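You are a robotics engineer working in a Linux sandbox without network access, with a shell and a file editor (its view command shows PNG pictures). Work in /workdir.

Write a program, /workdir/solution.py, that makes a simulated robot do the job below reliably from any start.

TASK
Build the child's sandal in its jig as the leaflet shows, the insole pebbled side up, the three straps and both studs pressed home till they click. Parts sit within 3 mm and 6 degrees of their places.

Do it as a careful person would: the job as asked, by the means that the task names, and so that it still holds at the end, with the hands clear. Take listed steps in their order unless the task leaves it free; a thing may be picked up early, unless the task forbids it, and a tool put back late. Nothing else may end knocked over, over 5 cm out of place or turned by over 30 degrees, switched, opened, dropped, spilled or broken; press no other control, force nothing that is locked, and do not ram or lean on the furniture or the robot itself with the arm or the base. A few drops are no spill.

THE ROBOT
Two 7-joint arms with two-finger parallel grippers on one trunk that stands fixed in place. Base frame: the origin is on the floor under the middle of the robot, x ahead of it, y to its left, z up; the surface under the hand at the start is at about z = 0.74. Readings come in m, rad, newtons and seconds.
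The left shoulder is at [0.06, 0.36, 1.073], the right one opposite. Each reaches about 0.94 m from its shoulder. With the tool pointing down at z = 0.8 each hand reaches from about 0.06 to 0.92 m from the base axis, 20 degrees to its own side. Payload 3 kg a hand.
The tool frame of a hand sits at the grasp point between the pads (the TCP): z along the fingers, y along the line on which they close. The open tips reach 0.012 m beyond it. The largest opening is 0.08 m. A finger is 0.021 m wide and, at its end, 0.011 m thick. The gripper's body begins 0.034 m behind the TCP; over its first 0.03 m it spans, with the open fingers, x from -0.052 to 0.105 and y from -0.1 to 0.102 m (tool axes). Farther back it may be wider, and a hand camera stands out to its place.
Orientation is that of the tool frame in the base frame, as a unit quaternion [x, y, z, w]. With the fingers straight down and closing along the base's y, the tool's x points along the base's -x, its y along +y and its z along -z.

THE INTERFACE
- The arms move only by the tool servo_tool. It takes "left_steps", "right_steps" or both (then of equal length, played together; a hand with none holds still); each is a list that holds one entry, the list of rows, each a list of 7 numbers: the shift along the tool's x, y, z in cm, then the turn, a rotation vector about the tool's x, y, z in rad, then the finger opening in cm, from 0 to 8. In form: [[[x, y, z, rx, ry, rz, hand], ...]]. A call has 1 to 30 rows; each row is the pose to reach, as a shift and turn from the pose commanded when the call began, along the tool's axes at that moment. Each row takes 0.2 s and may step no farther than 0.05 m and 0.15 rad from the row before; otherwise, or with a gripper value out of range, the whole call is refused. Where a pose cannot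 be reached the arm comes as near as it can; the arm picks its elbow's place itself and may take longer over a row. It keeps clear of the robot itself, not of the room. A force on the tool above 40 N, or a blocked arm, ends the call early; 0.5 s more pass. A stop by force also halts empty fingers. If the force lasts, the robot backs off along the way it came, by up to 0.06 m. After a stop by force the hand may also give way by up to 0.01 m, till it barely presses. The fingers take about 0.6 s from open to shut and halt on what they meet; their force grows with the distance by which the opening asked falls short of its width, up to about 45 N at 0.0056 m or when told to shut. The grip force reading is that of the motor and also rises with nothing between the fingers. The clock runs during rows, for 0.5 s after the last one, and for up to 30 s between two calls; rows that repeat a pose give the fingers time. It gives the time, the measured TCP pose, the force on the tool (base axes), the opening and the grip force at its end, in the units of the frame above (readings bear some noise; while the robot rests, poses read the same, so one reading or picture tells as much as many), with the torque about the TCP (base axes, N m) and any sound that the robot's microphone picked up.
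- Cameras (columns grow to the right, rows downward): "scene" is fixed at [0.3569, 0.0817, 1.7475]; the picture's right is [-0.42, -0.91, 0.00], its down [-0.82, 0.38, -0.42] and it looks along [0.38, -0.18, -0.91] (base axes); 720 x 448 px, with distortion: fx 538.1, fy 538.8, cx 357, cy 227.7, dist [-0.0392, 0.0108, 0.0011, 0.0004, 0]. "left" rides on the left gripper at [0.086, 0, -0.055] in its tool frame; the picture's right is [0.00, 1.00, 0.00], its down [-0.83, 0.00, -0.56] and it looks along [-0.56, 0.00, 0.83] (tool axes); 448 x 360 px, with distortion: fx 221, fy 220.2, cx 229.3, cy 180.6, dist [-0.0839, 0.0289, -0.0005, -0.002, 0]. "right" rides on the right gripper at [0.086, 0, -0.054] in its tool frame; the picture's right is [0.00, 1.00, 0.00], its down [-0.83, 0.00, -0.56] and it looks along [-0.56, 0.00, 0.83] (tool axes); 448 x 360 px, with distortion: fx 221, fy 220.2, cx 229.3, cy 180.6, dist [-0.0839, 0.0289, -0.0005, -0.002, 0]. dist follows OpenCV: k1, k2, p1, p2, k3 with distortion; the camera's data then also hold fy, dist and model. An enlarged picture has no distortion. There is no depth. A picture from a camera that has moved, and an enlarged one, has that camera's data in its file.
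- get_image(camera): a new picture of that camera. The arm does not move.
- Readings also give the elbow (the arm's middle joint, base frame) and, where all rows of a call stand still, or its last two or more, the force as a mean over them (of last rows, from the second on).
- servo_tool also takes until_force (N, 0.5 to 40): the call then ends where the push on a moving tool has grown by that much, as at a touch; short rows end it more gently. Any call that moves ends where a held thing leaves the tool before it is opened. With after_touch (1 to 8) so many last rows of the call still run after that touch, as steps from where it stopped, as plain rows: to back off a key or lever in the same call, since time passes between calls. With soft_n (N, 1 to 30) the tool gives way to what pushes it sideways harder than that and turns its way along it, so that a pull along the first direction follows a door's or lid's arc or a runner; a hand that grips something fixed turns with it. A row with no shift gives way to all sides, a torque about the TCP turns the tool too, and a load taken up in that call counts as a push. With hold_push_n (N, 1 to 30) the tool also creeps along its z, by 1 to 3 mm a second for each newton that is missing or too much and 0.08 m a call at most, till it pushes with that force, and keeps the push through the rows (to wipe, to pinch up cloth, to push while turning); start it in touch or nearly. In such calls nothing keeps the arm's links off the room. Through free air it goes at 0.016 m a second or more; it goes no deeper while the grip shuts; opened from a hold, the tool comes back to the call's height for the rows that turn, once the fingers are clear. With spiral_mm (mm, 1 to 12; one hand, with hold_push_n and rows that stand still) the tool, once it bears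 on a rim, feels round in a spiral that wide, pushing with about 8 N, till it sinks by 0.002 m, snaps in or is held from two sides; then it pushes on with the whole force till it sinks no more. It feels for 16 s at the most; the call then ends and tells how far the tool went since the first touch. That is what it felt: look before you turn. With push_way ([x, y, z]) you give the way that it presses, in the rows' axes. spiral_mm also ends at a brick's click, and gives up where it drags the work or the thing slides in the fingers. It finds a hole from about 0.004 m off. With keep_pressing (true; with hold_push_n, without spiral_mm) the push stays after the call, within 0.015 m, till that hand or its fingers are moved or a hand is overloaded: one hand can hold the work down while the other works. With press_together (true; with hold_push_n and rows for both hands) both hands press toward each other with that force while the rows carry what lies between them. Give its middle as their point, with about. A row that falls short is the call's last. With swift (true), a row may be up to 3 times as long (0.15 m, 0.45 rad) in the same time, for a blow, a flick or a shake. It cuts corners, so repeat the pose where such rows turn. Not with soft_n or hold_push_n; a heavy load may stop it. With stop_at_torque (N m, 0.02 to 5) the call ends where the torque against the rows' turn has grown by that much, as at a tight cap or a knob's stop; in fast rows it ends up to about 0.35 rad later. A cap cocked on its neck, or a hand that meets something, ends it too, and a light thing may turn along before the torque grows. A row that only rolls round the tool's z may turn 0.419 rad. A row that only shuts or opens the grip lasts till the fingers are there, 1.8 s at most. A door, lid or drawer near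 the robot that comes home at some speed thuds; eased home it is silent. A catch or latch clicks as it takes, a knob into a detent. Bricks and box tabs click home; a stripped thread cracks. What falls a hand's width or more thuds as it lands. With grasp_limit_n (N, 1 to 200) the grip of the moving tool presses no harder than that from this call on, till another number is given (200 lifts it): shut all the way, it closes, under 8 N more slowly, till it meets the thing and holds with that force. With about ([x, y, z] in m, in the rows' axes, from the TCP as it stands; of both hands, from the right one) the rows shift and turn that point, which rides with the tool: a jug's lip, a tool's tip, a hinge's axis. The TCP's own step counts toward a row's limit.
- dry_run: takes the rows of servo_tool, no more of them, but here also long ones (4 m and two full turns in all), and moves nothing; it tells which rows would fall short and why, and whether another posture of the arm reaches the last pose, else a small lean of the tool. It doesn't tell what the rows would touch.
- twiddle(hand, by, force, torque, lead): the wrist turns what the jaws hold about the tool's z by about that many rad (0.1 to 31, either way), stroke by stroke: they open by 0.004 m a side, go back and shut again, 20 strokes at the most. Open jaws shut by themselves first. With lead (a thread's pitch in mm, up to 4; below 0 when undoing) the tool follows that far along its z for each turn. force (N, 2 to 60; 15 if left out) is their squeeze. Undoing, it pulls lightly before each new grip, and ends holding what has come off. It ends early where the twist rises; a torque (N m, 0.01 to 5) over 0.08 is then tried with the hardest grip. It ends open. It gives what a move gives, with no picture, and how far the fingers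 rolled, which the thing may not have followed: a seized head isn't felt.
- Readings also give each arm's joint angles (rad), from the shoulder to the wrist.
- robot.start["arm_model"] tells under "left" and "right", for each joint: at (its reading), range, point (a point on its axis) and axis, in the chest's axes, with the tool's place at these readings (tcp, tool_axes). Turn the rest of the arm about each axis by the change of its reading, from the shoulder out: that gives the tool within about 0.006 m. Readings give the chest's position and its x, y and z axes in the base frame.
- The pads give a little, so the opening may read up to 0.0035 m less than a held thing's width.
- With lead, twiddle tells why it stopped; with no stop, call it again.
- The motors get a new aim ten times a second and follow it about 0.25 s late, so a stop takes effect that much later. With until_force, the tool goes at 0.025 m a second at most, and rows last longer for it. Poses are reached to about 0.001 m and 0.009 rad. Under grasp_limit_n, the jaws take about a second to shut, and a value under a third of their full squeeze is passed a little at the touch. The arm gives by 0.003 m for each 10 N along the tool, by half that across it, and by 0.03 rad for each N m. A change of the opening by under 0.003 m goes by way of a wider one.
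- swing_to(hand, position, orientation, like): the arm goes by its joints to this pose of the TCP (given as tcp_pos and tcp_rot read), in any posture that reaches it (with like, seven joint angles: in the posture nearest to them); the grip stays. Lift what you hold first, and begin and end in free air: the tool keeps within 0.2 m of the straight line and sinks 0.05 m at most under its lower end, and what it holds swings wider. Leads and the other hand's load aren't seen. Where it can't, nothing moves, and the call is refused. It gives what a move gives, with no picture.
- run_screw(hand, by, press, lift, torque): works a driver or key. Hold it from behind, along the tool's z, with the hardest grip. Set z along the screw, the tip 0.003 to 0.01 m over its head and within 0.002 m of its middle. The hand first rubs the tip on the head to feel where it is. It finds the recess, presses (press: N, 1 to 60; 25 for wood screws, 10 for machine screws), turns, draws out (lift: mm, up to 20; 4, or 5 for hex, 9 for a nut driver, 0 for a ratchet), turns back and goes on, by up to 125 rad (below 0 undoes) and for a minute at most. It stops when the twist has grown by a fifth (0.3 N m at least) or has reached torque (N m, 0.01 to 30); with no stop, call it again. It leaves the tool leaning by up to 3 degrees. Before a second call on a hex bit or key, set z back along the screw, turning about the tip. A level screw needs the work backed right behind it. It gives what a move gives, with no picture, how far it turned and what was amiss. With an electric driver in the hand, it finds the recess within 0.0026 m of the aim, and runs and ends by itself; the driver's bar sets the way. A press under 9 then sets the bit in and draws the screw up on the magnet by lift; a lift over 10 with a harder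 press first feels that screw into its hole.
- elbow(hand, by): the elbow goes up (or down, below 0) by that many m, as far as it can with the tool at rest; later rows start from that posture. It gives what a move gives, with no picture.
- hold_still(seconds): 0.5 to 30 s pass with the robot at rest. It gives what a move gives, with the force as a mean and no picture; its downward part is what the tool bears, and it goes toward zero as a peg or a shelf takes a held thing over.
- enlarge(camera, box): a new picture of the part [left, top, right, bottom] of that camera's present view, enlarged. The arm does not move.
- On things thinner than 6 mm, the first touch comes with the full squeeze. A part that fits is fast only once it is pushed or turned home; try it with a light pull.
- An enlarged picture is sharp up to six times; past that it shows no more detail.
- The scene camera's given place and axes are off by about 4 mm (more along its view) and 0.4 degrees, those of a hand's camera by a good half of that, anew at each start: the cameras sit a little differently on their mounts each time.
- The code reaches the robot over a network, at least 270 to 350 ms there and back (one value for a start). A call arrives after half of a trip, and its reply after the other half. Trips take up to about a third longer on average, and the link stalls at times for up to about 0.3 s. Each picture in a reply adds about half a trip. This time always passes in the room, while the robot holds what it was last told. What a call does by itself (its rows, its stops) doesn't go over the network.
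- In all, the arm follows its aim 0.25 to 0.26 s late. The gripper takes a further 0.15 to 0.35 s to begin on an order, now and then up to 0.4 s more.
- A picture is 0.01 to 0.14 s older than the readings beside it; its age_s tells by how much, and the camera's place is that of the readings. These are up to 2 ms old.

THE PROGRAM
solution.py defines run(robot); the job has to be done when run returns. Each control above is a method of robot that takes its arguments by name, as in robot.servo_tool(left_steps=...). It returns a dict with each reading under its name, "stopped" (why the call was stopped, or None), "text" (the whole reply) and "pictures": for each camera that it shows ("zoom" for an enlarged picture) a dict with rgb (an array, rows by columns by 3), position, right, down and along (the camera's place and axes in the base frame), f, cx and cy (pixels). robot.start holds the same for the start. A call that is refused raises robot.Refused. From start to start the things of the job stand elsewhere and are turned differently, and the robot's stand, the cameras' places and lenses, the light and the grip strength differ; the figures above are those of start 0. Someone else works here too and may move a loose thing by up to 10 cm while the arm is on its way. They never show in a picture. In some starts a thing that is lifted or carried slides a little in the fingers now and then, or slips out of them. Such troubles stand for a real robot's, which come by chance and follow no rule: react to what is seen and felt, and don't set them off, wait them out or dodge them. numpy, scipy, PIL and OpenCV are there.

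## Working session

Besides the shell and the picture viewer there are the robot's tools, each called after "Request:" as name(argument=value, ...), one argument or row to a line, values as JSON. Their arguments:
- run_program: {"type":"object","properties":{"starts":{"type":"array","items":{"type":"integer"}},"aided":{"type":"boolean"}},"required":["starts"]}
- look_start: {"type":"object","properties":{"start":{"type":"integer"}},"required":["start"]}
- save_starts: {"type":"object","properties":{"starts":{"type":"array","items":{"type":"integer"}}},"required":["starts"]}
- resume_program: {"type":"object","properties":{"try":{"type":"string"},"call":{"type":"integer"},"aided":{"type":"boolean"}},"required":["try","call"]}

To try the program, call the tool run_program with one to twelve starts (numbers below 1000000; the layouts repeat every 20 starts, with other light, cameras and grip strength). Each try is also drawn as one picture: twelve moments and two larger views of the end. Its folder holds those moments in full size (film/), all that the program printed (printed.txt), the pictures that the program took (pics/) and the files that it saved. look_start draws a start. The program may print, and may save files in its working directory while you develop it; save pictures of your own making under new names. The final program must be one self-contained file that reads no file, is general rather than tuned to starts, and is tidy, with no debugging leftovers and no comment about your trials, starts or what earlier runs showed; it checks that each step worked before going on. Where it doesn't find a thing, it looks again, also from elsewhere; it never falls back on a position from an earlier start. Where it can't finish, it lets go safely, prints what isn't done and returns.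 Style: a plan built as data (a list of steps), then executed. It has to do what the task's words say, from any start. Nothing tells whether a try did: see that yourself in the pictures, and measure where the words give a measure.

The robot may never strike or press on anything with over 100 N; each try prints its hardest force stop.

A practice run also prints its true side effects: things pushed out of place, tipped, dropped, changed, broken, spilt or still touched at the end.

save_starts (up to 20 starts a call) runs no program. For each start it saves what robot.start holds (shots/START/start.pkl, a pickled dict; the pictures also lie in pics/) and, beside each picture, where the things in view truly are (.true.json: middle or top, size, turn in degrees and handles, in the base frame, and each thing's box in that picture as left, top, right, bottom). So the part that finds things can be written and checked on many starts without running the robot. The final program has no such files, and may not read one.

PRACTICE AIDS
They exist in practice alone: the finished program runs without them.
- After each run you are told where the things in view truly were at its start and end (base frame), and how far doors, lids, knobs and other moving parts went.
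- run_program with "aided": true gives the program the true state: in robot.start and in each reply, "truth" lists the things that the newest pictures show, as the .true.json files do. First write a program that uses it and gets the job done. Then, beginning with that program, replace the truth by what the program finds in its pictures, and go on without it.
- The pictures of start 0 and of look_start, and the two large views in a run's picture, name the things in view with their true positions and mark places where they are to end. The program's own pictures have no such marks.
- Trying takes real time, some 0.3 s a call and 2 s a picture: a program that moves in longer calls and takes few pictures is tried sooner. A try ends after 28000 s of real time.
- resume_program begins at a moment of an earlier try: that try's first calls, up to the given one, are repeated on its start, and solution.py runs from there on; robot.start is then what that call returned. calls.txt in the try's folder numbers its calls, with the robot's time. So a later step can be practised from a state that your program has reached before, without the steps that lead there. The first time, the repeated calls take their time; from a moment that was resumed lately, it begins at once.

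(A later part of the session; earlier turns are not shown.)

```bash
cd /workdir; cat src/30_vision.py
```

```text
# ---------------------------------------------------------------- pictures

# Colours as segments in (log red/green, log blue/green), balanced on the grey of the fingers.
COLOURS = {
    "grey": ((-0.03, 0.0), (0.03, -0.08)), "mat": ((-0.12, -0.09), (-0.26, -0.17)),
    "wood": ((0.12, -0.19), (0.34, -0.52)), "yellow": ((0.06, -0.55), (0.2, -1.6)),
    "blue": ((-0.17, 0.16), (-0.5, 0.42)), "purple": ((0.16, 0.3), (0.5, 0.75)),
    "green": ((-0.32, -0.36), (-0.7, -0.8)), "orange": ((0.4, -0.48), (0.85, -0.95)),
    "teal": ((-0.28, 0.03), (-1.2, 0.1)), "pink": ((0.22, 0.1), (0.65, 0.2)),
    "red": ((0.6, -0.1), (1.3, -0.3)), "beige": ((0.04, -0.2), (0.08, -0.3)),
    "dusk": ((0.08, -0.04), (0.16, -0.08)),
}


def camera_pose(picture):
    axes = np.array([picture["right"], picture["down"], picture["along"]]).T
    return pose(1000 * np.array(picture["position"]), Rotation.from_matrix(axes).as_matrix())


class Camera:
    """A hand camera: its lens, its stated mount, the measured error of that, and its white."""

    def __init__(self, picture, tool, opening):
        self.f, self.middle = picture["f"], np.array([picture["cx"], picture["cy"]])
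        self.size = np.array(picture["rgb"].shape[1::-1])
        self.mounts, self.error = [], np.eye(4)
        view = View(self, picture, tool, opening)
        spots = [(10, side * (opening / 2 + 18 + d), -15 - 1.5 * d)
                 for side in (1, -1) for d in np.linspace(-2, 2, 9)]
        self.white = np.median(sample(view.rgb, view.project(apply(tool, spots))), 0) + 8.0

    @property
    def stated_mount(self):
        mean = np.mean(self.mounts, 0)
        return pose(mean[:3, 3], Rotation.from_matrix(mean[:3, :3]).as_matrix())


def sample(image, pixels):
    pixels = np.asarray(pixels, np.float32)
    flat = pixels.reshape(-1, pixels.shape[-2], 2)
    values = cv2.remap(image, flat[..., 0], flat[..., 1], cv2.INTER_LINEAR,
                       borderMode=cv2.BORDER_REPLICATE)
    return values.reshape(pixels.shape[:-1] + image.shape[2:])


class View:
    """One picture without distortion, and where it was taken from."""

    def __init__(self, camera, picture, tool, opening):
        self.camera, self.stated, self.tool = camera, camera_pose(picture), tool
        self.f, self.middle = picture["f"], np.array([picture["cx"], picture["cy"]])
        self.rgb, self.fingers, self.masks = picture["rgb"], finger_mesh(opening), {}
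        self.size = np.array(self.rgb.shape[1::-1])
        if picture.get("dist") is not None:
            lens, ideal = (np.array([[self.f, 0, self.middle[0]], [0, fy, self.middle[1]], Z])
                           for fy in (picture["fy"], self.f))
            self.rgb = cv2.undistort(self.rgb, lens, np.array(picture["dist"], float), None, ideal)
        self.lab = cv2.cvtColor(self.rgb.astype(np.float32) / 255, cv2.COLOR_RGB2Lab)
        camera.mounts.append(inv(tool) @ self.stated)

    @property
    def pose(self):
        return self.stated @ self.camera.error

    @property
    def eye(self):
        return self.pose[:3, 3]

    def project(self, points):
        local = apply(inv(self.pose), points)
        return local[..., :2] / np.maximum(local[..., 2:], 1) * self.f + self.middle

    def inside(self, pixels, margin=0.0):
        return ((pixels >= margin) & (pixels <= self.size - 1 - margin)).all(-1)

    def beside(self, things):
        """The part of the picture that is clear of these (mesh, pose) things."""
        free = np.ones(self.rgb.shape[:2], np.uint8)
        for mesh, at in things:
            corners = apply(at, mesh.points)
            ahead = apply(inv(self.pose), corners)[:, 2] > 20
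            pixels = np.rint(self.project(corners)).astype(np.int32)
            for face in pixels[mesh.faces[ahead[mesh.faces].all(1)]]:
                cv2.fillConvexPoly(free, face, 0)
        return cv2.erode(free, np.ones((5, 5), np.uint8)) > 0

    def mask(self, colour):
        """Where the picture has this colour; for "open", where the fingers leave it free."""
        if not self.masks:
            logs = np.log((cv2.GaussianBlur(self.rgb, (3, 3), 0.6) + 8.0) / self.camera.white)
            hue = (logs[..., ::2] - logs[..., 1:2]).astype(np.float32)
            gaps = []
            for a, b in np.array(list(COLOURS.values()), np.float32):
                t = np.clip((hue - a) @ (b - a) / np.sum((b - a) ** 2), 0, 1)
                gaps.append(np.sum((hue - a - t[..., None] * (b - a)) ** 2, -1))
            nearest, light = np.argmin(gaps, 0), logs.mean(-1)
            found = {name: nearest == k for k, name in enumerate(COLOURS)}
            found["black"] = (found["grey"] | found["dusk"]) & (light < -0.25)
            found["paper"] = (found["grey"] | found["beige"]) & (light > 0.3)
            found["grey"] = found["grey"] & (light > -0.9)
            found["open"] = self.beside([(self.fingers, self.tool)])
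            self.masks = found
        return self.masks[colour].astype(np.float32)

    def unhidden(self, points, others):
        """Which points are in the picture and not behind the fingers or the (mesh, pose) others."""
        seen = self.inside(self.project(points), 3)
        for mesh, at in [(self.fingers, self.tool), *others]:
            back = inv(at)
            seen[seen] = ~mesh.hides(apply(back, self.eye), apply(back, points[seen]), 1.2)
        return seen


# ---------------------------------------------------------------- fitting shapes to pictures

@dataclass
class Edges:
    """Points of a shape's edges, each with the line in one picture that it should lie on."""
    view: View
    points: np.ndarray
    targets: np.ndarray
    normals: np.ndarray
    found: np.ndarray
    outline: np.ndarray
    share: float

    def misfit(self, at):
        """Distances from the lines, and their slopes for moves of the point and the camera."""
        view, world = self.view, apply(at, self.points)
        local = apply(inv(view.pose), world)
        error = np.sum((view.project(world) - self.targets) * self.normals, 1)
        slope = np.c_[self.normals, -np.sum(self.normals * local[:, :2], 1) / local[:, 2]]
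        return (error * local[:, 2] / view.f, world, slope @ view.pose[:3, :3].T,
                -np.c_[slope, np.cross(local, slope)])


def pixel_size(view, point):
    return apply(inv(view.pose), point)[2] / view.f


def match_edges(view, kind, at, reach, others):
    """Looks across each visible edge of the shape, as far as reach, for an edge in the picture."""
    mesh = kind.mesh
    pixel = pixel_size(view, apply(at, mesh.centre))
    points, along, outward = mesh.contours(apply(inv(at), view.eye), max(mesh.radius / 45, pixel))
    keep = outward.any(1) | (reach <= 2 and pixel < 1) | kind.flat
    keep[keep] = view.unhidden(apply(at, points[keep]), others)
    if pixel <= 0 or keep.sum() < 8:
        return None
    share = outward[keep].any(1).sum() / max(outward.any(1).sum(), 1)
    points, along, outward = points[keep], along[keep], outward[keep]
    pixels, ahead, out = (view.project(apply(at, points + 0.1 * d)) for d in (0, along, outward))
    tangent = unit(ahead - pixels)
    normal = np.c_[tangent[:, 1], -tangent[:, 0]]
    normal *= np.where(np.sum((out - pixels) * normal, 1) < 0, -1, 1)[:, None]

    span = np.clip(reach / pixel, 1.5, 60)
    steps = np.arange(-span - 4, span + 4.1, 0.5)
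    line = pixels[:, None] + normal[:, None] * steps[:, None]
    side = tangent[:, None] * min(1.5, 0.5 / pixel)
    profile = sum(sample(view.lab, line + k * side) for k in (-1, 0, 1)) / 3
    slope = 2 * np.linalg.norm(ndimage.gaussian_filter1d(profile, 1.4, 1, order=1), axis=2)
    leaves = -8 * ndimage.gaussian_filter1d(sample(view.mask(kind.colour), line), 3, 1, order=1)
    peak = (slope > np.roll(slope, 1, 1)) & (slope >= np.roll(slope, -1, 1))
    peak &= (np.abs(steps) <= span) & view.inside(line, 2) & (slope > 1.3)
    score = peak * np.minimum(slope, 8) * np.exp(-(steps / span) ** 2)
    score = score * (0.2 + np.clip(leaves, 0, 1) * outward.any(1)[:, None])
    best, rows = np.maximum(score.argmax(1), 1), np.arange(len(score))
    a, b, c = (slope[rows, best + k] for k in (-1, 0, 1))
    offset = steps[best] + np.clip(0.25 * (a - c) / np.minimum(a - 2 * b + c, -1e-6), -0.5, 0.5)
    return Edges(view, points, pixels + normal * offset[:, None], normal, score.max(1) > 0,
                 outward.any(1), share)


@dataclass
class Fit:
    """A pose, and how well each picture bears it out (0 to 1, None where it is not seen)."""
    pose: np.ndarray
    grades: list

    @property
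    def grade(self):
        grades = [g for g in self.grades if g is not None]
        if len(grades) < min(2, len(self.grades)):
            return sum(grades) / 3
        return (np.mean(grades) + min(grades)) / 2


LOOSE, LEVEL = (20, 20, 20, 30, 30, 30), (20, 20, 10, 0.005, 0.005, 20)
SLIDING = (20, 20, 0.002, 0.005, 0.005, 20)
COARSE, FINE = (8, 5, 3, 2, 1.2, 0.8, 0.6), (3, 2, 1.2, 0.8, 0.6)
MOUNT_DOUBT = np.array([2.5, 2.5, 2.5, 0.004, 0.004, 0.004])


def refine(kind, start, views, others=(), doubt=LOOSE, reaches=COARSE, camera=None):
    """Fits a pose to the edges in the views. `doubt` is how far off the start may be along and
    about the base axes. With a camera, the error of its mount is fitted as well."""
    at, centre = start, kind.mesh.centre
    stiffness = np.r_[doubt[:3], np.radians(doubt[3:]), MOUNT_DOUBT] ** -2.0
    for reach in reaches:
        matches = [match_edges(view, kind, at, reach, others) for view in views]
        for _ in range(3):
            about = apply(at, centre)
            strayed = np.r_[about - apply(start, centre), rotvec(at @ inv(start)), np.zeros(6)]
            if camera:
                strayed[6:] = np.r_[camera.error[:3, 3], rotvec(camera.error)]
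            normal, pull = np.diag(stiffness), stiffness * strayed
            for edges in filter(None, matches):
                error, world, slope, lens = edges.misfit(at)
                pixel = pixel_size(edges.view, about)
                jacobian = np.c_[slope, np.cross(world - about, slope),
                                 lens * (edges.view.camera is camera)]
                weight = edges.found / (1 + (error / max(reach / 3, pixel / 2)) ** 2)
                weight *= 40 / max(len(error), 80) / (0.1 ** 2 + (pixel / 3) ** 2)
                normal += jacobian.T @ (jacobian * weight[:, None])
                pull += jacobian.T @ (weight * error)
            step = -np.linalg.solve(normal, pull)
            at = nudge(at, step[:6], about)
            if camera:
                camera.error = camera.error @ nudge(np.eye(4), step[6:], np.zeros(3))
    return Fit(at, [agreement(view, kind, at, others) for view in views])


def agreement(view, kind, at, others=()):
    """The share of the outline that lies on edges, times the share of the surface in colour."""
    edges = match_edges(view, kind, at, 1.5, others)
    cloud = kind.mesh.cloud[:500]
    cloud = apply(at, cloud[~kind.mesh.hides(apply(inv(at), view.eye), cloud)])
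    cloud = cloud[view.unhidden(cloud, others)]
    if edges is None or edges.outline.sum() < 12 or edges.share < 0.2 or len(cloud) < 10:
        return None
    tolerance = 0.35 + 0.6 * pixel_size(view, apply(at, kind.mesh.centre))
    on_edge = edges.found * np.exp(-(edges.misfit(at)[0] / tolerance) ** 2)
    coloured = sample(view.mask(kind.colour), view.project(cloud)).mean()
    return float(np.average(on_edge, weights=edges.outline + 0.3) * min(1, coloured / 0.7)
                 * min(1, 0.4 + 1.5 * edges.share))


def attitudes(kind, tumbled):
    """Orientations to try: standing or lying as usual, or tumbled any way."""
    ups = [Z]
    if tumbled and not kind.flat:
        for tilt in range(15, 91 if kind.flips else 181, 15):
            count = max(1, round(18 * np.sin(np.radians(tilt))))
            ups += [apply(turn(Z, 360 * k / count) @ turn(X, tilt), Z) for k in range(count)]
    step = 15 if len(ups) > 1 else 5
    swing = kind.swing // kind.turns if kind.turns else 1
    spins = [turn(Z, a) for a in range(-swing, swing, step)]
    return (np.array(spins)[:, None] @ np.array([aligned(up, Z) for up in ups])).reshape(-1, 4, 4)


def silhouette_search(kind, views, near, tumbled, count):
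    """The poses near a point whose silhouettes best fill the thing's colour in all the views."""
    mesh, size = kind.mesh, 56
    cell = mesh.radius / 12
    turned = attitudes(kind, tumbled)
    clouds = apply(turned, mesh.cloud[:1200] - mesh.centre).astype(np.float32)
    grid = np.stack(np.meshgrid(np.arange(size), np.arange(size)), -1) - size / 2
    scores = []
    for view in views:
        distance, frame = np.linalg.norm(near - view.eye), aligned(Z, near - view.eye)[:3, :3]
        pixels = view.project(near + cell * grid @ frame[:, :2].T)
        blur = max(0.3, 0.4 * cell / abs(pixel_size(view, near)))
        mask = sample(cv2.GaussianBlur(view.mask(kind.colour), (0, 0), blur), pixels)
        known = sample(view.mask("open"), pixels) * view.inside(pixels)
        local = clouds @ frame.astype(np.float32)
        cells = np.rint(local[..., :2] / (cell * (1 + local[..., 2:] / distance))).astype(int)
        stamps = np.zeros((len(turned), size, size), np.uint8)
        stamps[np.arange(len(turned))[:, None], cells[..., 1] + size // 2,
               cells[..., 0] + size // 2] = 1
        rings = cv2.dilate(stamps.reshape(-1, size), np.ones((5, 5), np.uint8))
        rings = rings.reshape(stamps.shape) - stamps
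        kernels = sum(sign * k / k.sum((1, 2), np.float32, keepdims=True)
                      for sign, k in ((np.float32(1), stamps), (np.float32(-1), rings)))
        spectrum = fft.rfft2(fft.ifftshift(mask * known + 0.3 * (1 - known)).astype(np.float32))
        scores.append((fft.irfft2(np.conj(fft.rfft2(kernels)) * spectrum), frame, distance))

    across = cell * np.arange(-13, 14)
    hopeful = np.argsort(-sum(s.max((1, 2)) for s, _, _ in scores))[:150]
    ranked = []
    for k in hopeful:
        lowest = apply(turned[k], mesh.points - mesh.centre)[:, 2].min()
        heights = TABLE + np.array([0] if kind.flat else [0, 8, 17, 26, 34]) - lowest - near[2]
        moves = np.stack(np.meshgrid(across, across, heights), -1).reshape(-1, 3)
        total = 0
        for score, frame, distance in scores:
            local = moves @ frame
            total += sample(score[k], local[:, :2] / (cell * (1 + local[:, 2:] / distance))
                            + size / 2)
        best = np.argmax(total)
        ranked.append((total[best] / len(views),
                       pose(near + moves[best]) @ turned[k] @ pose(-mesh.centre)))
    distinct = []
    for score, at in sorted(ranked, key=lambda item: -item[0]):
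        if len(distinct) < count and all(mismatch(kind, at, b)[1] > 25 for _, b in distinct):
            distinct.append((score, at))
    return distinct


def mismatch(kind, a, b):
    """How far apart two poses of a thing are, in position and in angle, allowing for symmetry."""
    twins = b @ kind.twins(step=360)
    if kind.turns:
        turned = np.degrees(np.linalg.norm(rotvec(inv(a) @ twins), axis=1)).min()
    else:
        turned = angle(a[:3, 2], twins[:, :3, 2]).min()
    return np.linalg.norm(apply(a, kind.mesh.centre) - apply(b, kind.mesh.centre)), turned


def fit_at_rest(kind, start, views, others=(), reaches=COARSE):
    """Refines the pose of a thing on the bench. It counts as level unless a tilt fits better."""
    if kind.flat:
        return refine(kind, start, views, others, SLIDING, [3 * r for r in reaches[:3]] + [*FINE])
    free = refine(kind, start, views, others, LOOSE, reaches)
    up = free.pose[:3, 2] * (np.sign(free.pose[2, 2]) if kind.flips else 1)
    if angle(up, Z) > 35:
        return free
    upright = nudge(free.pose, np.r_[0, 0, 0, rotvec(aligned(up, Z))],
                    apply(free.pose, kind.mesh.centre))
    level = refine(kind, upright, views, others, LEVEL, FINE)
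    return free if free.grade > level.grade + 0.03 else level


def recognise(kind, views, near, others=(), tumbled=False):
    """The best fit of a thing lying near a point, without a guess at how it is turned."""
    fits = [fit_at_rest(kind, at, views, others)
            for _, at in silhouette_search(kind, views, near, tumbled, 5 if tumbled else 2)]
    return max(fits, key=lambda fit: fit.grade + 0.04 * fit.pose[2, 2])


def likely_spots(kind, views, covered, count=6):
    """Places where the views show a patch of a thing's colour and size, but for the parts of the
    pictures that are covered by the given (mesh, pose) things."""
    cell, mesh = 3.0, kind.mesh
    height, width = TABLE + 8 + (mesh.centre[2] - mesh.cloud[:, 2].min()), mesh.radius / cell
    grid = np.stack(np.meshgrid(np.arange(250, 1100, cell), np.arange(-750, 750, cell), [height],
                                indexing="ij"), -1)[:, :, 0]
    votes, voters = 0.0, 0.0
    for view in views:
        pixels = view.project(grid)
        known = sample(view.mask("open"), pixels) * view.inside(pixels)
        coloured = known * sample(view.mask(kind.colour) * view.beside(covered), pixels)
        labels = ndimage.label(ndimage.binary_opening(coloured > 0.5))[0]
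        too_large = np.bincount(labels.ravel()) > 8 * (width + 2) ** 2
        too_large[0] = False
        votes = votes + coloured * ~ndimage.binary_dilation(too_large[labels], iterations=2)
        voters = voters + known
    share = votes / (voters + 1)
    patch = ndimage.gaussian_filter(share, 0.45 * width) - ndimage.gaussian_filter(share, width)
    patch *= np.hypot(grid[..., 0], grid[..., 1] / 2) < 1030
    peaks = np.argwhere((patch == ndimage.maximum_filter(patch, int(1.5 * width))) & (patch > 0.01))
    return [grid[i, j] for i, j in peaks[np.argsort(-patch[tuple(peaks.T)])[:count]]]
```

```bash
cd /workdir; cat src/40_arms.py src/50_planning.py
```

```text
# ---------------------------------------------------------------- arms

def between(keys, step, spin=6.5):
    """Poses that lead through the keys in steps of at most so many mm and degrees."""
    path = []
    for a, b in zip(keys, keys[1:]):
        move, roll = b[:3, 3] - a[:3, 3], rotvec(b @ inv(a))
        count = int(max(np.linalg.norm(move) / step, np.degrees(np.linalg.norm(roll)) / spin)) + 1
        path += [nudge(a, np.r_[move, roll] * (k + 1) / count, a[:3, 3]) for k in range(count)]


class Arm:
    """One arm's kinematics, worked out for many postures at a time."""

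    def __init__(self, model, chest):
        self.zero = np.array(model["at"])
        self.low, self.high = (np.array(model["range"]) + (0.15, -0.15)).T
        self.low[3], self.low[5] = 0.68, -0.1
        self.points = apply(chest, 1000 * np.array(model["point"]))
        self.axes = unit(np.array(model["axis"])) @ chest[:3, :3].T
        self.tool = chest @ pose(1000 * np.array(model["tcp"]), np.array(model["tool_axes"]).T)

    def forward(self, postures):
        """The tool's poses, a point on each joint's axis, and the axes."""
        moved = np.tile(np.eye(4), (len(postures), 1, 1))
        points, axes = [], []
        for point, axis, by in zip(self.points, self.axes, (postures - self.zero).T):
            points.append(moved[:, :3, :3] @ point + moved[:, :3, 3])
            axes.append(moved[:, :3, :3] @ axis)
            moved[:, :3, :3] = moved[:, :3, :3] @ Rotation.from_rotvec(by[:, None] * axis).as_matrix()
            moved[:, :3, 3] = points[-1] - moved[:, :3, :3] @ point
        return moved @ self.tool, np.stack(points, 1), np.stack(axes, 1)

    def solve(self, targets):
        """Elbow-up postures for tool poses, and the strain of each (infinite if out of reach)."""
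        postures = np.tile(self.zero, (len(targets), 1))
        ahead, now = targets[:, :3, 3] - self.points[0], self.tool[:3, 3] - self.points[0]
        bearing = np.arctan2(ahead[:, 1], ahead[:, 0]) - np.arctan2(now[1], now[0])
        postures[:, 0] += bearing * self.axes[0, 2]
        weights = np.array([1, 1, 1, 1, 1, 1, 8.0])
        for _ in range(22):
            tools, points, axes = self.forward(postures)
            error = np.c_[(targets - tools)[:, :3, 3] / 300, rotvec(targets @ inv(tools))]
            slopes = np.concatenate([np.cross(axes, tools[:, None, :3, 3] - points) / 300, axes], 2)
            slopes *= weights[:, None]
            normal = slopes @ slopes.transpose(0, 2, 1) + np.diag([1, 1, 4, 1, 1, 1, 1]) * 2e-3
            pull = slopes @ error[..., None]
            pull[:, 2, 0] -= 1e-3 * postures[:, 2]
            step = np.linalg.solve(normal, pull)[..., 0]
            postures += weights * step / np.maximum(1, np.abs(step).max(1, keepdims=True) / 0.4)
            postures[:, :6] = np.clip(postures[:, :6], self.low[:6], self.high[:6])
        middle = (self.low[6] + self.high[6]) / 2
        postures[:, 6] = (postures[:, 6] - middle + np.pi) % (2 * np.pi) - np.pi + middle
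        spare = np.minimum(postures - self.low, self.high - postures)
        usable = (np.linalg.norm(error, axis=1) < 0.003) & (spare[:, 6] > 0.05)
        usable &= points[:, 5, 2] > TABLE + 130
        usable &= points[:, 6, 1] * np.sign(self.points[0, 1]) > -290
        return postures, np.where(usable, np.sum(np.clip(1 - spare / 0.4, 0, 1) ** 2, 1), np.inf)


class Hand:
    """Moves one arm and its fingers, and takes pictures with its camera."""

    def __init__(self, robot, readings, side):
        self.robot, self.readings, self.side = robot, readings, side
        chest = pose(1000 * np.array(readings["chest position"]), np.array(readings["chest axes"]).T)
        self.arm = Arm(readings["arm_model"][side], chest)
        self.camera = Camera(readings["pictures"][side], self.tool, self.opening)
        self.aim, self.asked = self.tool, 80.0
        self.clicks, self.load = 0, None
        outward = 1 if side == "left" else -1
        self.park = shift(380, 550 * outward, 1000) @ DOWN
        self.halfway = shift(560, 200 * outward, 950) @ DOWN

    @property
    def tool(self):
        return pose(1000 * np.array(self.readings[self.side + "_tcp_pos"]),
                    Rotation.from_quat(self.readings[self.side + "_tcp_rot"]).as_matrix())

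    @property
    def opening(self):
        return 1000 * self.readings[self.side + "_opening"]

    @property
    def force(self):
        return np.array(self.readings[self.side + "_ft_force"])

    @property
    def torque(self):
        return 1000 * np.array(self.readings[self.side + "_wrist_torque"])

    @property
    def posture(self):
        return np.array(self.readings[self.side + "_joint angles"])

    def call(self, control, **arguments):
        reply = getattr(self.robot, control)(**arguments)
        self.readings.update(reply)
        self.clicks += reply["text"].lower().count("click")
        return reply

    def follow(self, path, **options):
        """Plays poses as rows. Gives the reason if it was stopped on the way."""
        while len(path):
            relative = inv(self.aim) @ path[:30]
            rows = np.c_[relative[:, :3, 3] / 10, rotvec(relative), np.full(len(relative), self.asked / 10)]
            count = np.cumprod(np.linalg.norm(rows[:, 3:6], axis=1) < 2.0).sum()
            stopped = self.call("servo_tool", **{self.side + "_steps": [rows[:count].tolist()]},
                                **options)["stopped"]
            if stopped:
                way = between([self.aim, *path[:count]], 0.1)
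                self.aim = way[np.linalg.norm((way - self.tool)[:, :3, 3], axis=1).argmin()]
                return stopped
            self.aim, path = path[count - 1], path[count:]
        return None

    def move(self, *keys, step=20.0):
        """Goes through the poses along straight lines, in free air."""
        stopped = self.follow(between([self.aim, *keys], step))
        if stopped:
            raise Trouble(f"the {self.side} hand was stopped ({stopped})")

    def swing(self, target, posture):
        """Goes by the joints, so that the arm ends in a known posture. Tells whether it could."""
        try:
            stopped = self.call("swing_to", hand=self.side, like=posture.tolist(),
                                position=(target[:3, 3] / 1000).tolist(),
                                orientation=Rotation.from_matrix(target[:3, :3]).as_quat().tolist())["stopped"]
        except self.robot.Refused:
            return False
        self.aim = self.tool if stopped else target
        if stopped:
            raise Trouble(f"the {self.side} hand was stopped ({stopped})")
        if self.load:
            self.call("hold_still", seconds=0.5)
        return True

    def feel(self, target, force, step=0.6):
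        """Goes slowly toward a pose till it meets that force. Tells whether it did."""
        return bool(self.follow(between([self.aim, target], step), until_force=force))

    def set_fingers(self, opening, **options):
        self.asked = float(np.clip(opening, 0, 80))
        self.follow(np.array([self.aim] * 2), **options)

    def look(self, point=None, radius=None):
        """A picture of a ball in the base frame, or of the whole view."""
        camera = self.camera
        corners = np.array([(0, 0), camera.size])
        if point is not None:
            local = apply(inv(self.tool @ camera.stated_mount), point)
            half = max(30, camera.f * radius * np.linalg.norm(local) / local[2] ** 2)
            half = np.minimum(half * camera.size / camera.size[1], camera.size / 2)
            middle = np.clip(camera.f * local[:2] / local[2] + camera.middle, half, camera.size - half)
            corners = np.array([middle - half, middle + half])
        reply = self.call("enlarge", camera=self.side, box=corners.astype(int).ravel().tolist())
        return View(camera, reply["pictures"]["zoom"], self.tool, self.opening)


# ---------------------------------------------------------------- room for the hand

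# Boxes (low corner, high corner, spacing of test points) in the tool frame. For a finger, y
# counts outward from the face of its pad.
TIP = 12.0
FINGER = (((-9, 0, -6), (9, 13, TIP), 3.5), ((-11, 7, -15), (11, 20, -6), 5),
          ((-11, 11, -34), (11, 25.5, -15), 6))
BODY = (((-32, -102, -100), (32, 102, -34), 9), ((-52, -22, -75), (-32, 22, -36), 9),
        ((32, -24, -85), (105, 24, -37), 9), ((-55, -55, -260), (55, 55, -100), 30))


def skin(boxes):
    """Points on the faces of boxes, but for those that face the wrist."""
    points = []
    for low, high, spacing in boxes:
        ticks = [np.linspace(a, b, int((b - a) / spacing) + 2) for a, b in zip(low, high)]
        grid = np.stack(np.meshgrid(*ticks), -1).reshape(-1, 3)
        points.append(grid[(grid[:, :2] == low[:2]).any(1) | (grid == high).any(1)])
    return np.vstack(points)


FINGER_SKIN, BODY_SKIN = skin(FINGER), skin(BODY)


def finger_points(width, gap):
    """Points of the room that the fingers sweep as they close by gap each on that width."""
    one = FINGER_SKIN + np.outer(width / 2 + gap * (FINGER_SKIN[:, 1] > 5), Y)
    return np.vstack([one, one * (1, -1, 1)])


def fits_in_hand(points, width):
    """Whether points in the tool frame stay out of the hand when the pads are that far apart."""
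    folded = np.c_[points[:, 0], np.abs(points[:, 1]) - width / 2 - 2, points[:, 2]]
    return not any(((p > np.subtract(low, room)) & (p < np.add(high, room))).all(1).any()
                   for p, boxes, room in ((folded, FINGER, 0), (points, BODY, 3))
                   for low, high, _ in boxes)


class Relief:
    """A height map of the bench with some (mesh, pose) things on it, in 1 mm cells."""
    CORNER, SIZE = np.array([150, -750]), (1100, 1500)

    def __init__(self, things):
        heights = np.full(self.SIZE, TABLE, np.float32)
        tris = np.vstack([np.zeros((0, 3, 3))] + [apply(at, m.points)[m.faces] for m, at in things])
        tris = tris[np.argsort(tris[..., 2].max(1))]
        cells = np.rint(tris[..., :2] - self.CORNER).astype(np.int32)[..., ::-1].copy()
        for corners, top in zip(cells, tris[..., 2].max(1).tolist()):
            cv2.fillConvexPoly(heights, corners, top)
        self.maps = {0: heights}

    def grown(self, margin):
        if margin not in self.maps:
            disc = cv2.getStructuringElement(cv2.MORPH_ELLIPSE if margin < 8 else cv2.MORPH_RECT,
                                             (2 * margin + 1,) * 2)
            self.maps[margin] = cv2.dilate(self.maps[0], disc)
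        return self.maps[margin]

    def headroom(self, poses, points, margin):
        """For each pose, how far the points stay above all that lies within margin of them."""
        room = [np.zeros(0)]
        for first in range(0, len(poses), 500):
            world = apply(poses[first:first + 500], points)
            cells = np.clip(world[..., :2] - self.CORNER + 0.5, 0, np.subtract(self.SIZE, 1)).astype(int)
            room.append((world[..., 2] - self.grown(margin)[cells[..., 0], cells[..., 1]]).min(1))
        return np.concatenate(room)


# ---------------------------------------------------------------- grasps

@dataclass
class Grasp:
    """A tool pose in a thing's own frame, the width between the pads, and how poor a hold it is."""
    tool: np.ndarray
    width: float
    cost: float


LEANS, ANY_LEAN = (0, 10, -10, 20, -20, 30, -30, 40, -40, 50, -50), range(-180, 180, 15)


def pinches(point, azimuth, width, bite, leans=LEANS, skews=(0,), cost=0.0):
    """Grasps round a point, with the tips going past it by bite. The pads close along the thing's
    y, turned by azimuth; the hand leans about that line, and may be skewed out of square."""
    for lean, skew in itertools.product(leans, skews):
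        anchor = (-4.5 * np.clip(np.sin(np.radians(2 * lean)) * 1.5, -1, 1), 0,
                  TIP - bite - width / 2 * abs(np.sin(np.radians(skew))))
        yield Grasp(pose(point) @ turn(Z, azimuth) @ DOWN @ turn(Y, lean) @ turn(X, skew)
                    @ pose(np.negative(anchor)), width, cost + abs(skew) / 2.5)


def both_ways(point, azimuth, *arguments, **options):
    return [g for a in (azimuth, azimuth + 180) for g in pinches(point, a, *arguments, **options)]


def arch_grasps(name):
    return [*pinches((0, 0, POST_FOOT[name] - 4.5), 90, BAND_WIDTH[name], 8, skews=(0, 6, -6, 12, -12))]


def stud_grasps(width):
    return [*pinches((0, 0, 5.3), 0, width, 3.2, ANY_LEAN),
            *pinches((0, 0, 6.3), 0, width, 2.5, ANY_LEAN, cost=1),
            *pinches((0, 0, 5), 0, width, 7, ANY_LEAN)]


INSERT_TOP = (0, 0, INSERT - 1.8)
GRASPS = {
    "sole": [*both_ways((-18, 3.95, 9), 0, 58.3, 6), *both_ways((-18, 3.95, 12), 0, 58.3, 4, cost=1)],
    "insole": both_ways((-18, 3.95, 4.4), 0, 50.3, 2.8),
    "cushion": [*pinches(INSERT_TOP, 90, 30, 1.8, skews=(0, 5, -5, 8, -8)),
                *pinches(INSERT_TOP, 0, 46, 1.8, cost=0.5)],
    "shank": [*pinches(INSERT_TOP, 0, 16, 1.8), *pinches(INSERT_TOP, 90, 56, 1.8, cost=1.5)],
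    "ring": [*pinches(INSERT_TOP, 0, 31.1, 1.8)],
    "core": [*pinches(INSERT_TOP, 0, 17, 1.8)],
    "toe strap": arch_grasps("toe strap"),
    "instep strap": arch_grasps("instep strap"),
    "heel strap": [*both_ways((0, 0, 24), 0, 65.8, 9, ANY_LEAN),
                   *both_ways((3, 0, 30), 0, 65.8, 4, ANY_LEAN, cost=1),
                   *both_ways((0, 31, 24), 0, 3.8, 9, ANY_LEAN, cost=3),
                   *both_ways((0, -31, 24), 0, 3.8, 9, ANY_LEAN, cost=3)],
    "pink stud": stud_grasps(19),
    "yellow stud": stud_grasps(22),
}
GRASPS = {name: [g for g in grasps
                 if fits_in_hand(apply(inv(g.tool), KINDS[name].mesh.cloud), g.width)]
          for name, grasps in GRASPS.items()}
PICK_GAP = 4.0


class Access:
    """How well each hand can hold a thing at one pose: `cost` by hand, twin and grasp, and `lift`,
    how far above that pose the fingers must let go. More lift than `proud` rules a grasp out."""

    def __init__(self, hands, relief, grasps, poses, gap, proud=0.0):
        self.poses = poses
        self.tools = poses[:, None] @ np.array([g.tool for g in grasps])
        tilt = angle(self.tools[..., :3, 2], -Z)
        cost = np.where(tilt < 62, (tilt / 25) ** 2 + [g.cost / 2 for g in grasps], np.inf)
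        self.lift = np.zeros(cost.shape)
        widths = np.array([g.width for g in grasps])
        for width in np.unique(widths):
            live = np.isfinite(cost) & (widths == width)
            tools, fingers = self.tools[live], finger_points(width, gap)
            lift = np.maximum(0.4 - relief.headroom(tools, fingers, 2 if gap else 0), 0)
            lift = np.maximum(lift, 3 - relief.headroom(tools, BODY_SKIN, 7))
            tight = np.clip(-relief.headroom(tools, fingers, 5) - lift, 0, 3) / 3
            cost[live] += np.where(lift <= proud + 0.01, tight + lift / 4, np.inf)
            self.lift[live] = lift
        live = np.isfinite(cost)
        self.cost = np.array([cost] * len(hands))
        for number, hand in enumerate(hands):
            if live.any():
                self.cost[number][live] += hand.arm.solve(self.tools[live])[1]
        self.best = self.cost.min(1)


@dataclass
class Carry:
    """One pick and one put. The grasp is in the frame of the thing as it was found, and `goal` is
    the look-alike of the asked pose that suits the arm."""
    hand: Hand
    grasp: Grasp
    goal: np.ndarray
    final: bool


def join(hands, grasps, at, pick, put, final):
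    """The best carry from one Access to another."""
    hand, grasp = np.unravel_index(np.argmin(pick.best + put.best), pick.best.shape)
    first, second = pick.cost[hand, :, grasp].argmin(), put.cost[hand, :, grasp].argmin()
    twin = inv(at) @ pick.poses[first]
    return Carry(hands[hand], Grasp(twin @ grasps[grasp].tool, grasps[grasp].width, 0),
                 put.poses[second] @ inv(twin), final)


REGRASP_COST = 5.0


def plan_carry(hands, relief, name, at, goal, proud, resting_poses):
    """The first carry on the best way to the goal, by way of resting poses where that is needed."""
    grasps, twins = GRASPS[name], KINDS[name].twins()
    pick = Access(hands, relief, grasps, at @ twins, PICK_GAP)
    put = Access(hands, relief, grasps, goal @ twins, 0, proud)
    direct = (pick.best + put.best).min()
    if direct > REGRASP_COST + 2 and np.isfinite(pick.best.min() + put.best.min()):
        stops = [Access(hands, relief, grasps, rest @ twins, PICK_GAP) for rest in resting_poses()]
        best = np.array([stop.best.ravel() for stop in stops]).reshape(-1, put.best.size)
        onward = (best + put.best.ravel()).min(1)
        for _ in range(2):
            onward = np.minimum(onward, [((best + row).min(1) + onward).min() + REGRASP_COST
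                                         for row in best])
        total = (best + pick.best.ravel()).min(1) + REGRASP_COST + onward
        if total.min(initial=np.inf) < direct:
            return join(hands, grasps, at, pick, stops[total.argmin()], False)
    return join(hands, grasps, at, pick, put, True) if np.isfinite(direct) else None


def plan_removal(hands, relief, name, at, resting_poses):
    """The best carry that takes a thing to any of the resting poses."""
    grasps, twins = GRASPS[name], KINDS[name].twins()
    pick = Access(hands, relief, grasps, at @ twins, PICK_GAP)
    stops = [Access(hands, relief, grasps, rest @ twins, PICK_GAP) for rest in resting_poses]
    costs = np.array([(pick.best + stop.best).min() for stop in stops])
    if np.isfinite(costs).any():
        return join(hands, grasps, at, pick, stops[costs.argmin()], False)
    return None
```

```bash
cd /workdir; cat src/60_bench.py src/80_plan.py
```

```text
# ---------------------------------------------------------------- keeping track of the bench

SURE, LIKELY = 0.5, 0.25
TRAVEL_HEIGHT, CARRY_HEIGHT, CLEARANCE = 85.0, 45.0, 15.0
BOARDS = {"strap board": (0, -220, 0), "sole board": (0, 225, 0)}
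CALIBRATION = ((-90, 0, 220, 0), (0, 90, 370, 0), (90, 0, 220, 38), (0, -70, 190, -8),
               (-120, 0, 330, 38))
JIG_ENDS = ((-88, 0, 0), (88, 0, 0))
PARTS = tuple(GRASPS)


class Bench:
    """Where things are, and the moves and pictures that keep that up to date."""

    def __init__(self, robot):
        readings = dict(robot.start)
        self.hands = [Hand(robot, readings, side) for side in HANDS]
        self.active = list(self.hands)
        self.places, self.views = {}, {}

    def shapes(self, *left_out):
        return [(KINDS[name].mesh, at) for name, at in self.places.items() if name not in left_out]

    def relief(self, *left_out):
        return Relief(self.shapes(*left_out))

    def centre(self, name):
        return apply(self.places[name], KINDS[name].mesh.centre)

    # ------------------------------------------------------------ getting about

    def raised(self, hand, tools, relief):
        """The poses, lifted as far as it takes for the hand and its load to pass over everything."""
        points = np.vstack([BODY_SKIN[::3], finger_points(min(hand.opening, hand.asked), 8)[::5]])
        if hand.load:
            points = np.vstack([points, apply(hand.load.held, hand.load.kind.mesh.cloud[:300])])
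        floor = TABLE + (CARRY_HEIGHT if hand.load else TRAVEL_HEIGHT)
        lift = np.maximum(CLEARANCE - relief.headroom(tools, points, 18),
                          floor - apply(tools, points)[..., 2].min(1))
        tools = tools.copy()
        tools[:, 2, 3] += np.maximum(lift, 0)
        return tools

    def glide(self, hand, target, detour=True):
        """Goes up, and over to the lowest safe point above the target."""
        relief = self.relief()
        start, end = self.raised(hand, np.array([hand.aim, target]), relief)
        postures = hand.arm.solve(np.array([start, end]))[0]
        if np.abs(postures[0] - hand.posture).max() > 0.6:
            postures[0] = hand.posture
        path = hand.arm.forward(np.linspace(*postures, 40))[0]
        extra = max(0, (self.raised(hand, path, relief) - path)[:, 2, 3].max() - 4)
        if extra > 70 and detour:
            self.glide(hand, hand.halfway, False)
            return self.glide(hand, target, False)
        start, high = shift(z=extra) @ start, shift(z=extra) @ end
        if start[2, 3] > hand.aim[2, 3] + 3:
            hand.move(start, step=25)
        if not hand.swing(high, postures[1]):
            if detour:
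                self.glide(hand, hand.halfway, False)
                return self.glide(hand, target, False)
            hand.move(*(shift(z=extra + 10) @ path[::3]), high, step=30)
        if extra > 3 and hand.feel(end, 10, 5):
            raise Trouble(f"the {hand.side} hand met something")

    def travel(self, hand, target):
        """Like glide, once the other hand is out of the way."""
        for other in self.active:
            if other is not hand:
                self.glide(other, other.park)
        self.active = [hand]
        return self.glide(hand, target)

    # ------------------------------------------------------------ looking

    def vantage(self, point, distance, earlier=(), hands=None, name=None, pitch=0):
        """Brings a camera to a free, easy place to see a point from, unlike those of the earlier
        views and with the named thing in plain sight. Gives the hand, if one can."""
        relief, choices = self.relief(), []
        marks = apply(self.places[name], KINDS[name].mesh.cloud[:25]) if name else point[None]
        slants = np.array([33, 22, 44, 54])
        for hand in hands or self.hands:
            mount = hand.camera.stated_mount[:3, 3]
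            tools = np.array([pose(point) @ turn(Z, azimuth) @ DOWN @ turn(Y, pitch)
                              @ pose(apply(turn(Y, -slant), -distance * Z) - mount)
                              for azimuth in range(0, 360, 30) for slant in slants])
            tools = self.raised(hand, tools, relief)
            postures, strain = hand.arm.solve(tools)
            eyes = apply(tools, mount[None])[:, 0]
            cost = strain + 3 * np.linalg.norm(eyes - point, axis=1) / distance
            cost += np.tile(np.abs(slants - 33) / 12, 12) + 1.5 * (hand not in self.active)
            cost += 0.25 * np.abs(postures - hand.posture).max(1)
            for view in earlier:
                cost += np.clip(90 - angle(tools[:, :3, 1], view.tool[:3, 1]), 0, 90) / 22
            for k in np.argsort(cost)[:12]:
                hidden = np.zeros(len(marks), bool)
                for mesh, at in self.shapes(name) if name else ():
                    hidden |= mesh.hides(apply(inv(at), eyes[k]), apply(inv(at), marks), 1.5)
                choices.append((cost[k] + 5 * hidden.mean(), hand, tools[k]))
        cost, hand, tool = min(choices, key=lambda choice: choice[0])
        if not np.isfinite(cost):
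            return None
        self.travel(hand, tool)
        if hand.asked < 70:
            hand.set_fingers(80)
        return hand

    def look_twice(self, point, radius, earlier=(), name=None, distance=None):
        views = list(earlier)
        for _ in range(2):
            hand = self.vantage(point, distance or 160 + radius, views, name=name)
            views += [hand.look(point, radius)] if hand else []
        return views[len(earlier):]

    def supported(self, name, at, relief):
        """Whether a thing at this pose rests on something, and not inside the table."""
        points = KINDS[name].mesh.points
        return (apply(at, points)[:, 2].min() > TABLE - 3
                and relief.headroom(at[None], np.vstack([points, KINDS[name].mesh.cloud]), 3)[0] < 4)

    def sightings(self, name, views, rejected=()):
        """Fits of a thing at the likely places in the views, the best first."""
        kind, others, relief = KINDS[name], self.shapes(name), self.relief(name)
        covered = self.shapes(name, *BOARDS) if kind.colour in ("grey", "black") else []
        guesses, fits = [], []
        for spot in likely_spots(kind, views, covered):
            showing = [v for v in views if v.inside(v.project(spot), 10)
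                       and v.unhidden(spot[None], ())[0]]
            showing = sorted(showing, key=lambda view: pixel_size(view, spot))[:3]
            if showing and all(np.linalg.norm((spot - r)[:2]) > 20 for r in rejected):
                score = silhouette_search(kind, showing, spot, False, 1)[0][0]
                guesses.append((score * min(1, 0.7 * len(showing)), spot, showing))
        guesses.sort(key=lambda guess: -guess[0])
        for rank, tumbled in ((0, False), (1, False), (0, True), (2, False), (1, True), (3, False)):
            if rank < len(guesses) and all(fit.grade < SURE for fit in fits):
                _, spot, showing = guesses[rank]
                fit = recognise(kind, showing, spot, others, tumbled)
                if self.supported(name, fit.pose, relief):
                    fits.append(fit)
        return sorted(fits, key=lambda fit: -fit.grade)

    def find_jig(self):
        """Finds the jig and the leaflet behind it, and measures both cameras' mounts on the jig."""
        jig, views, fits = KINDS["jig"], [], []
        for x, y in ((480, 170), (580, 230), (400, 300)):
            for hand, side in zip(self.hands, (1, -1)):
                self.glide(hand, shift(x, side * y, 1040) @ turn(Z, -15 * side) @ DOWN)
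                views.append(hand.look())
            fits = [fit for fit in self.sightings("jig", views) if fit.grade > LIKELY]
            if fits:
                break
        if not fits:
            raise Trouble("the jig is not in sight")
        self.places["jig"] = fits[0].pose
        behind = self.centre("jig") + (290, 0, 120)
        self.places["leaflet"] = recognise(KINDS["leaflet"], views, behind).pose
        for hand in self.hands:
            views = []
            for x, y, distance, pitch in CALIBRATION:
                if self.vantage(self.centre("jig") + (x, y, 0), distance, views[-4:], [hand], pitch=pitch):
                    views += [hand.look(end, 50) for end in apply(self.places["jig"], JIG_ENDS)]
            starts = [self.places["jig"] @ turn(Z, a) for a in (0, 180)]
            start = max((fit_at_rest(jig, at, views[2::3]) for at in starts), key=lambda f: f.grade)
            fit = refine(jig, start.pose, views, (), SLIDING, COARSE + FINE[2:], hand.camera)
            if np.median([grade or 0 for grade in fit.grades]) < SURE:
                raise Trouble(f"the {hand.side} camera shows no clear jig")
            self.places["jig"] = fit.pose

    def survey(self):
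        """Finds the boards and, roughly, every part."""
        jig, views, doubtful = self.places["jig"], [], []
        for x, y in ((-80, -260), (130, -260), (20, 0), (0, 225))[::-1 if self.active[0].side == "left" else 1]:
            views += self.look_twice(apply(jig, (x, y, 0)), 230, distance=320)
        for name, place in BOARDS.items():
            spot = apply(jig, place)
            near = sorted(views, key=lambda view: np.linalg.norm(view.project(spot) - view.size / 2))
            self.places[name] = recognise(KINDS[name], near[:4], spot).pose
        for name in PARTS:
            fits = self.sightings(name, views)
            if fits and fits[0].grade > LIKELY:
                self.places[name] = fits[0].pose
            if not fits or fits[0].grade < SURE:
                doubtful.append(name)
        for name in doubtful:
            self.examine(name)

    def measure(self, name, earlier=()):
        """Fits a thing to two close pictures of its last known place. Tells whether it is there."""
        kind, others = KINDS[name], self.shapes(name)
        views = self.look_twice(self.centre(name), kind.mesh.radius + 14, earlier, name=name)
        self.views[name] = views
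        if not views:
            return False
        fit = fit_at_rest(kind, self.places[name], views, others)
        for tumbled in (False, True):
            if fit.grade < SURE + 0.15:
                fit = max(fit, recognise(kind, views, self.centre(name), others, tumbled),
                          key=lambda f: f.grade)
        there = fit.grade >= SURE and self.supported(name, fit.pose, self.relief(name))
        if there:
            self.places[name] = fit.pose
        return there

    def examine(self, name):
        """Measures a thing; if it isn't where it was, searches ever more of the bench for it."""
        if name in self.places and (self.measure(name) or self.measure(name, self.views[name])):
            return
        jig = self.places["jig"]
        areas = [self.centre(name)] if name in self.places else []
        areas += [apply(jig, (x, y, 0)) for x, y in (
            (0, 0), (-80, -260), (130, -260), (0, 225), (0, -450), (-130, 0), (150, 330), (-100, 380))]
        rejected = []
        self.places.pop(name, None)
        for area in areas:
            for fit in self.sightings(name, self.look_twice(area, 220, distance=300), rejected)[:2]:
                if fit.grade > LIKELY:
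                    self.places[name] = fit.pose
                    if self.measure(name):
                        return
                    rejected.append(self.centre(name))
                    del self.places[name]
        raise Trouble(f"the {name} is nowhere in sight")


# ---------------------------------------------------------------- the job

POCKET = Seat(entry=INSERT, proud=6.5)
SOCKET = Seat(entry=TAB, lead_in=3.5, clicks=2)
POST = Seat(entry=7, lead_in=2, clicks=1)

PLAN = [
    Fitting("sole", "jig", shift(), Seat(entry=10, lead_in=4)),
    Fitting("cushion", "sole", shift(*POCKETS["cushion"], BED - INSERT), POCKET),
    Fitting("shank", "sole", shift(*POCKETS["shank"], BED - INSERT), POCKET),
    Fitting("ring", "sole", shift(*POCKETS["ring"], BED - INSERT), POCKET),
    Fitting("core", "ring", shift(), POCKET),
    Check(("cushion", "shank", "ring", "core")),
    Fitting("insole", "sole", shift(z=BED), Seat(entry=RIM - BED, lead_in=3)),
    Fitting("toe strap", "sole", shift(*SOCKETS["toe strap"], RIM), SOCKET),
    Fitting("instep strap", "sole", shift(*SOCKETS["instep strap"], RIM), SOCKET),
    Fitting("heel strap", "sole", shift(*SOCKETS["heel strap"], RIM), SOCKET),
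    Fitting("pink stud", "toe strap", shift(z=POST_FOOT["toe strap"]), POST),
    Fitting("yellow stud", "instep strap", shift(z=POST_FOOT["instep strap"]), POST),
    Check(("sole", "insole", "toe strap", "instep strap", "heel strap", "pink stud", "yellow stud")),
]


def run(robot):
    builder = Builder(robot)
    bench = builder.bench
    try:
        bench.find_jig()
        bench.survey()
        for step in PLAN:
            if isinstance(step, Fitting):
                builder.fit(step)
            else:
                builder.check(step)
        print("The sandal is built.")
    except Trouble as trouble:
        missing = [step.part for step in PLAN
                   if isinstance(step, Fitting) and step.part not in builder.done]
        print(f"Stopped, because {trouble}. Not done: {', '.join(missing)}.")
    for hand in bench.active:
        bench.glide(hand, hand.park)
```

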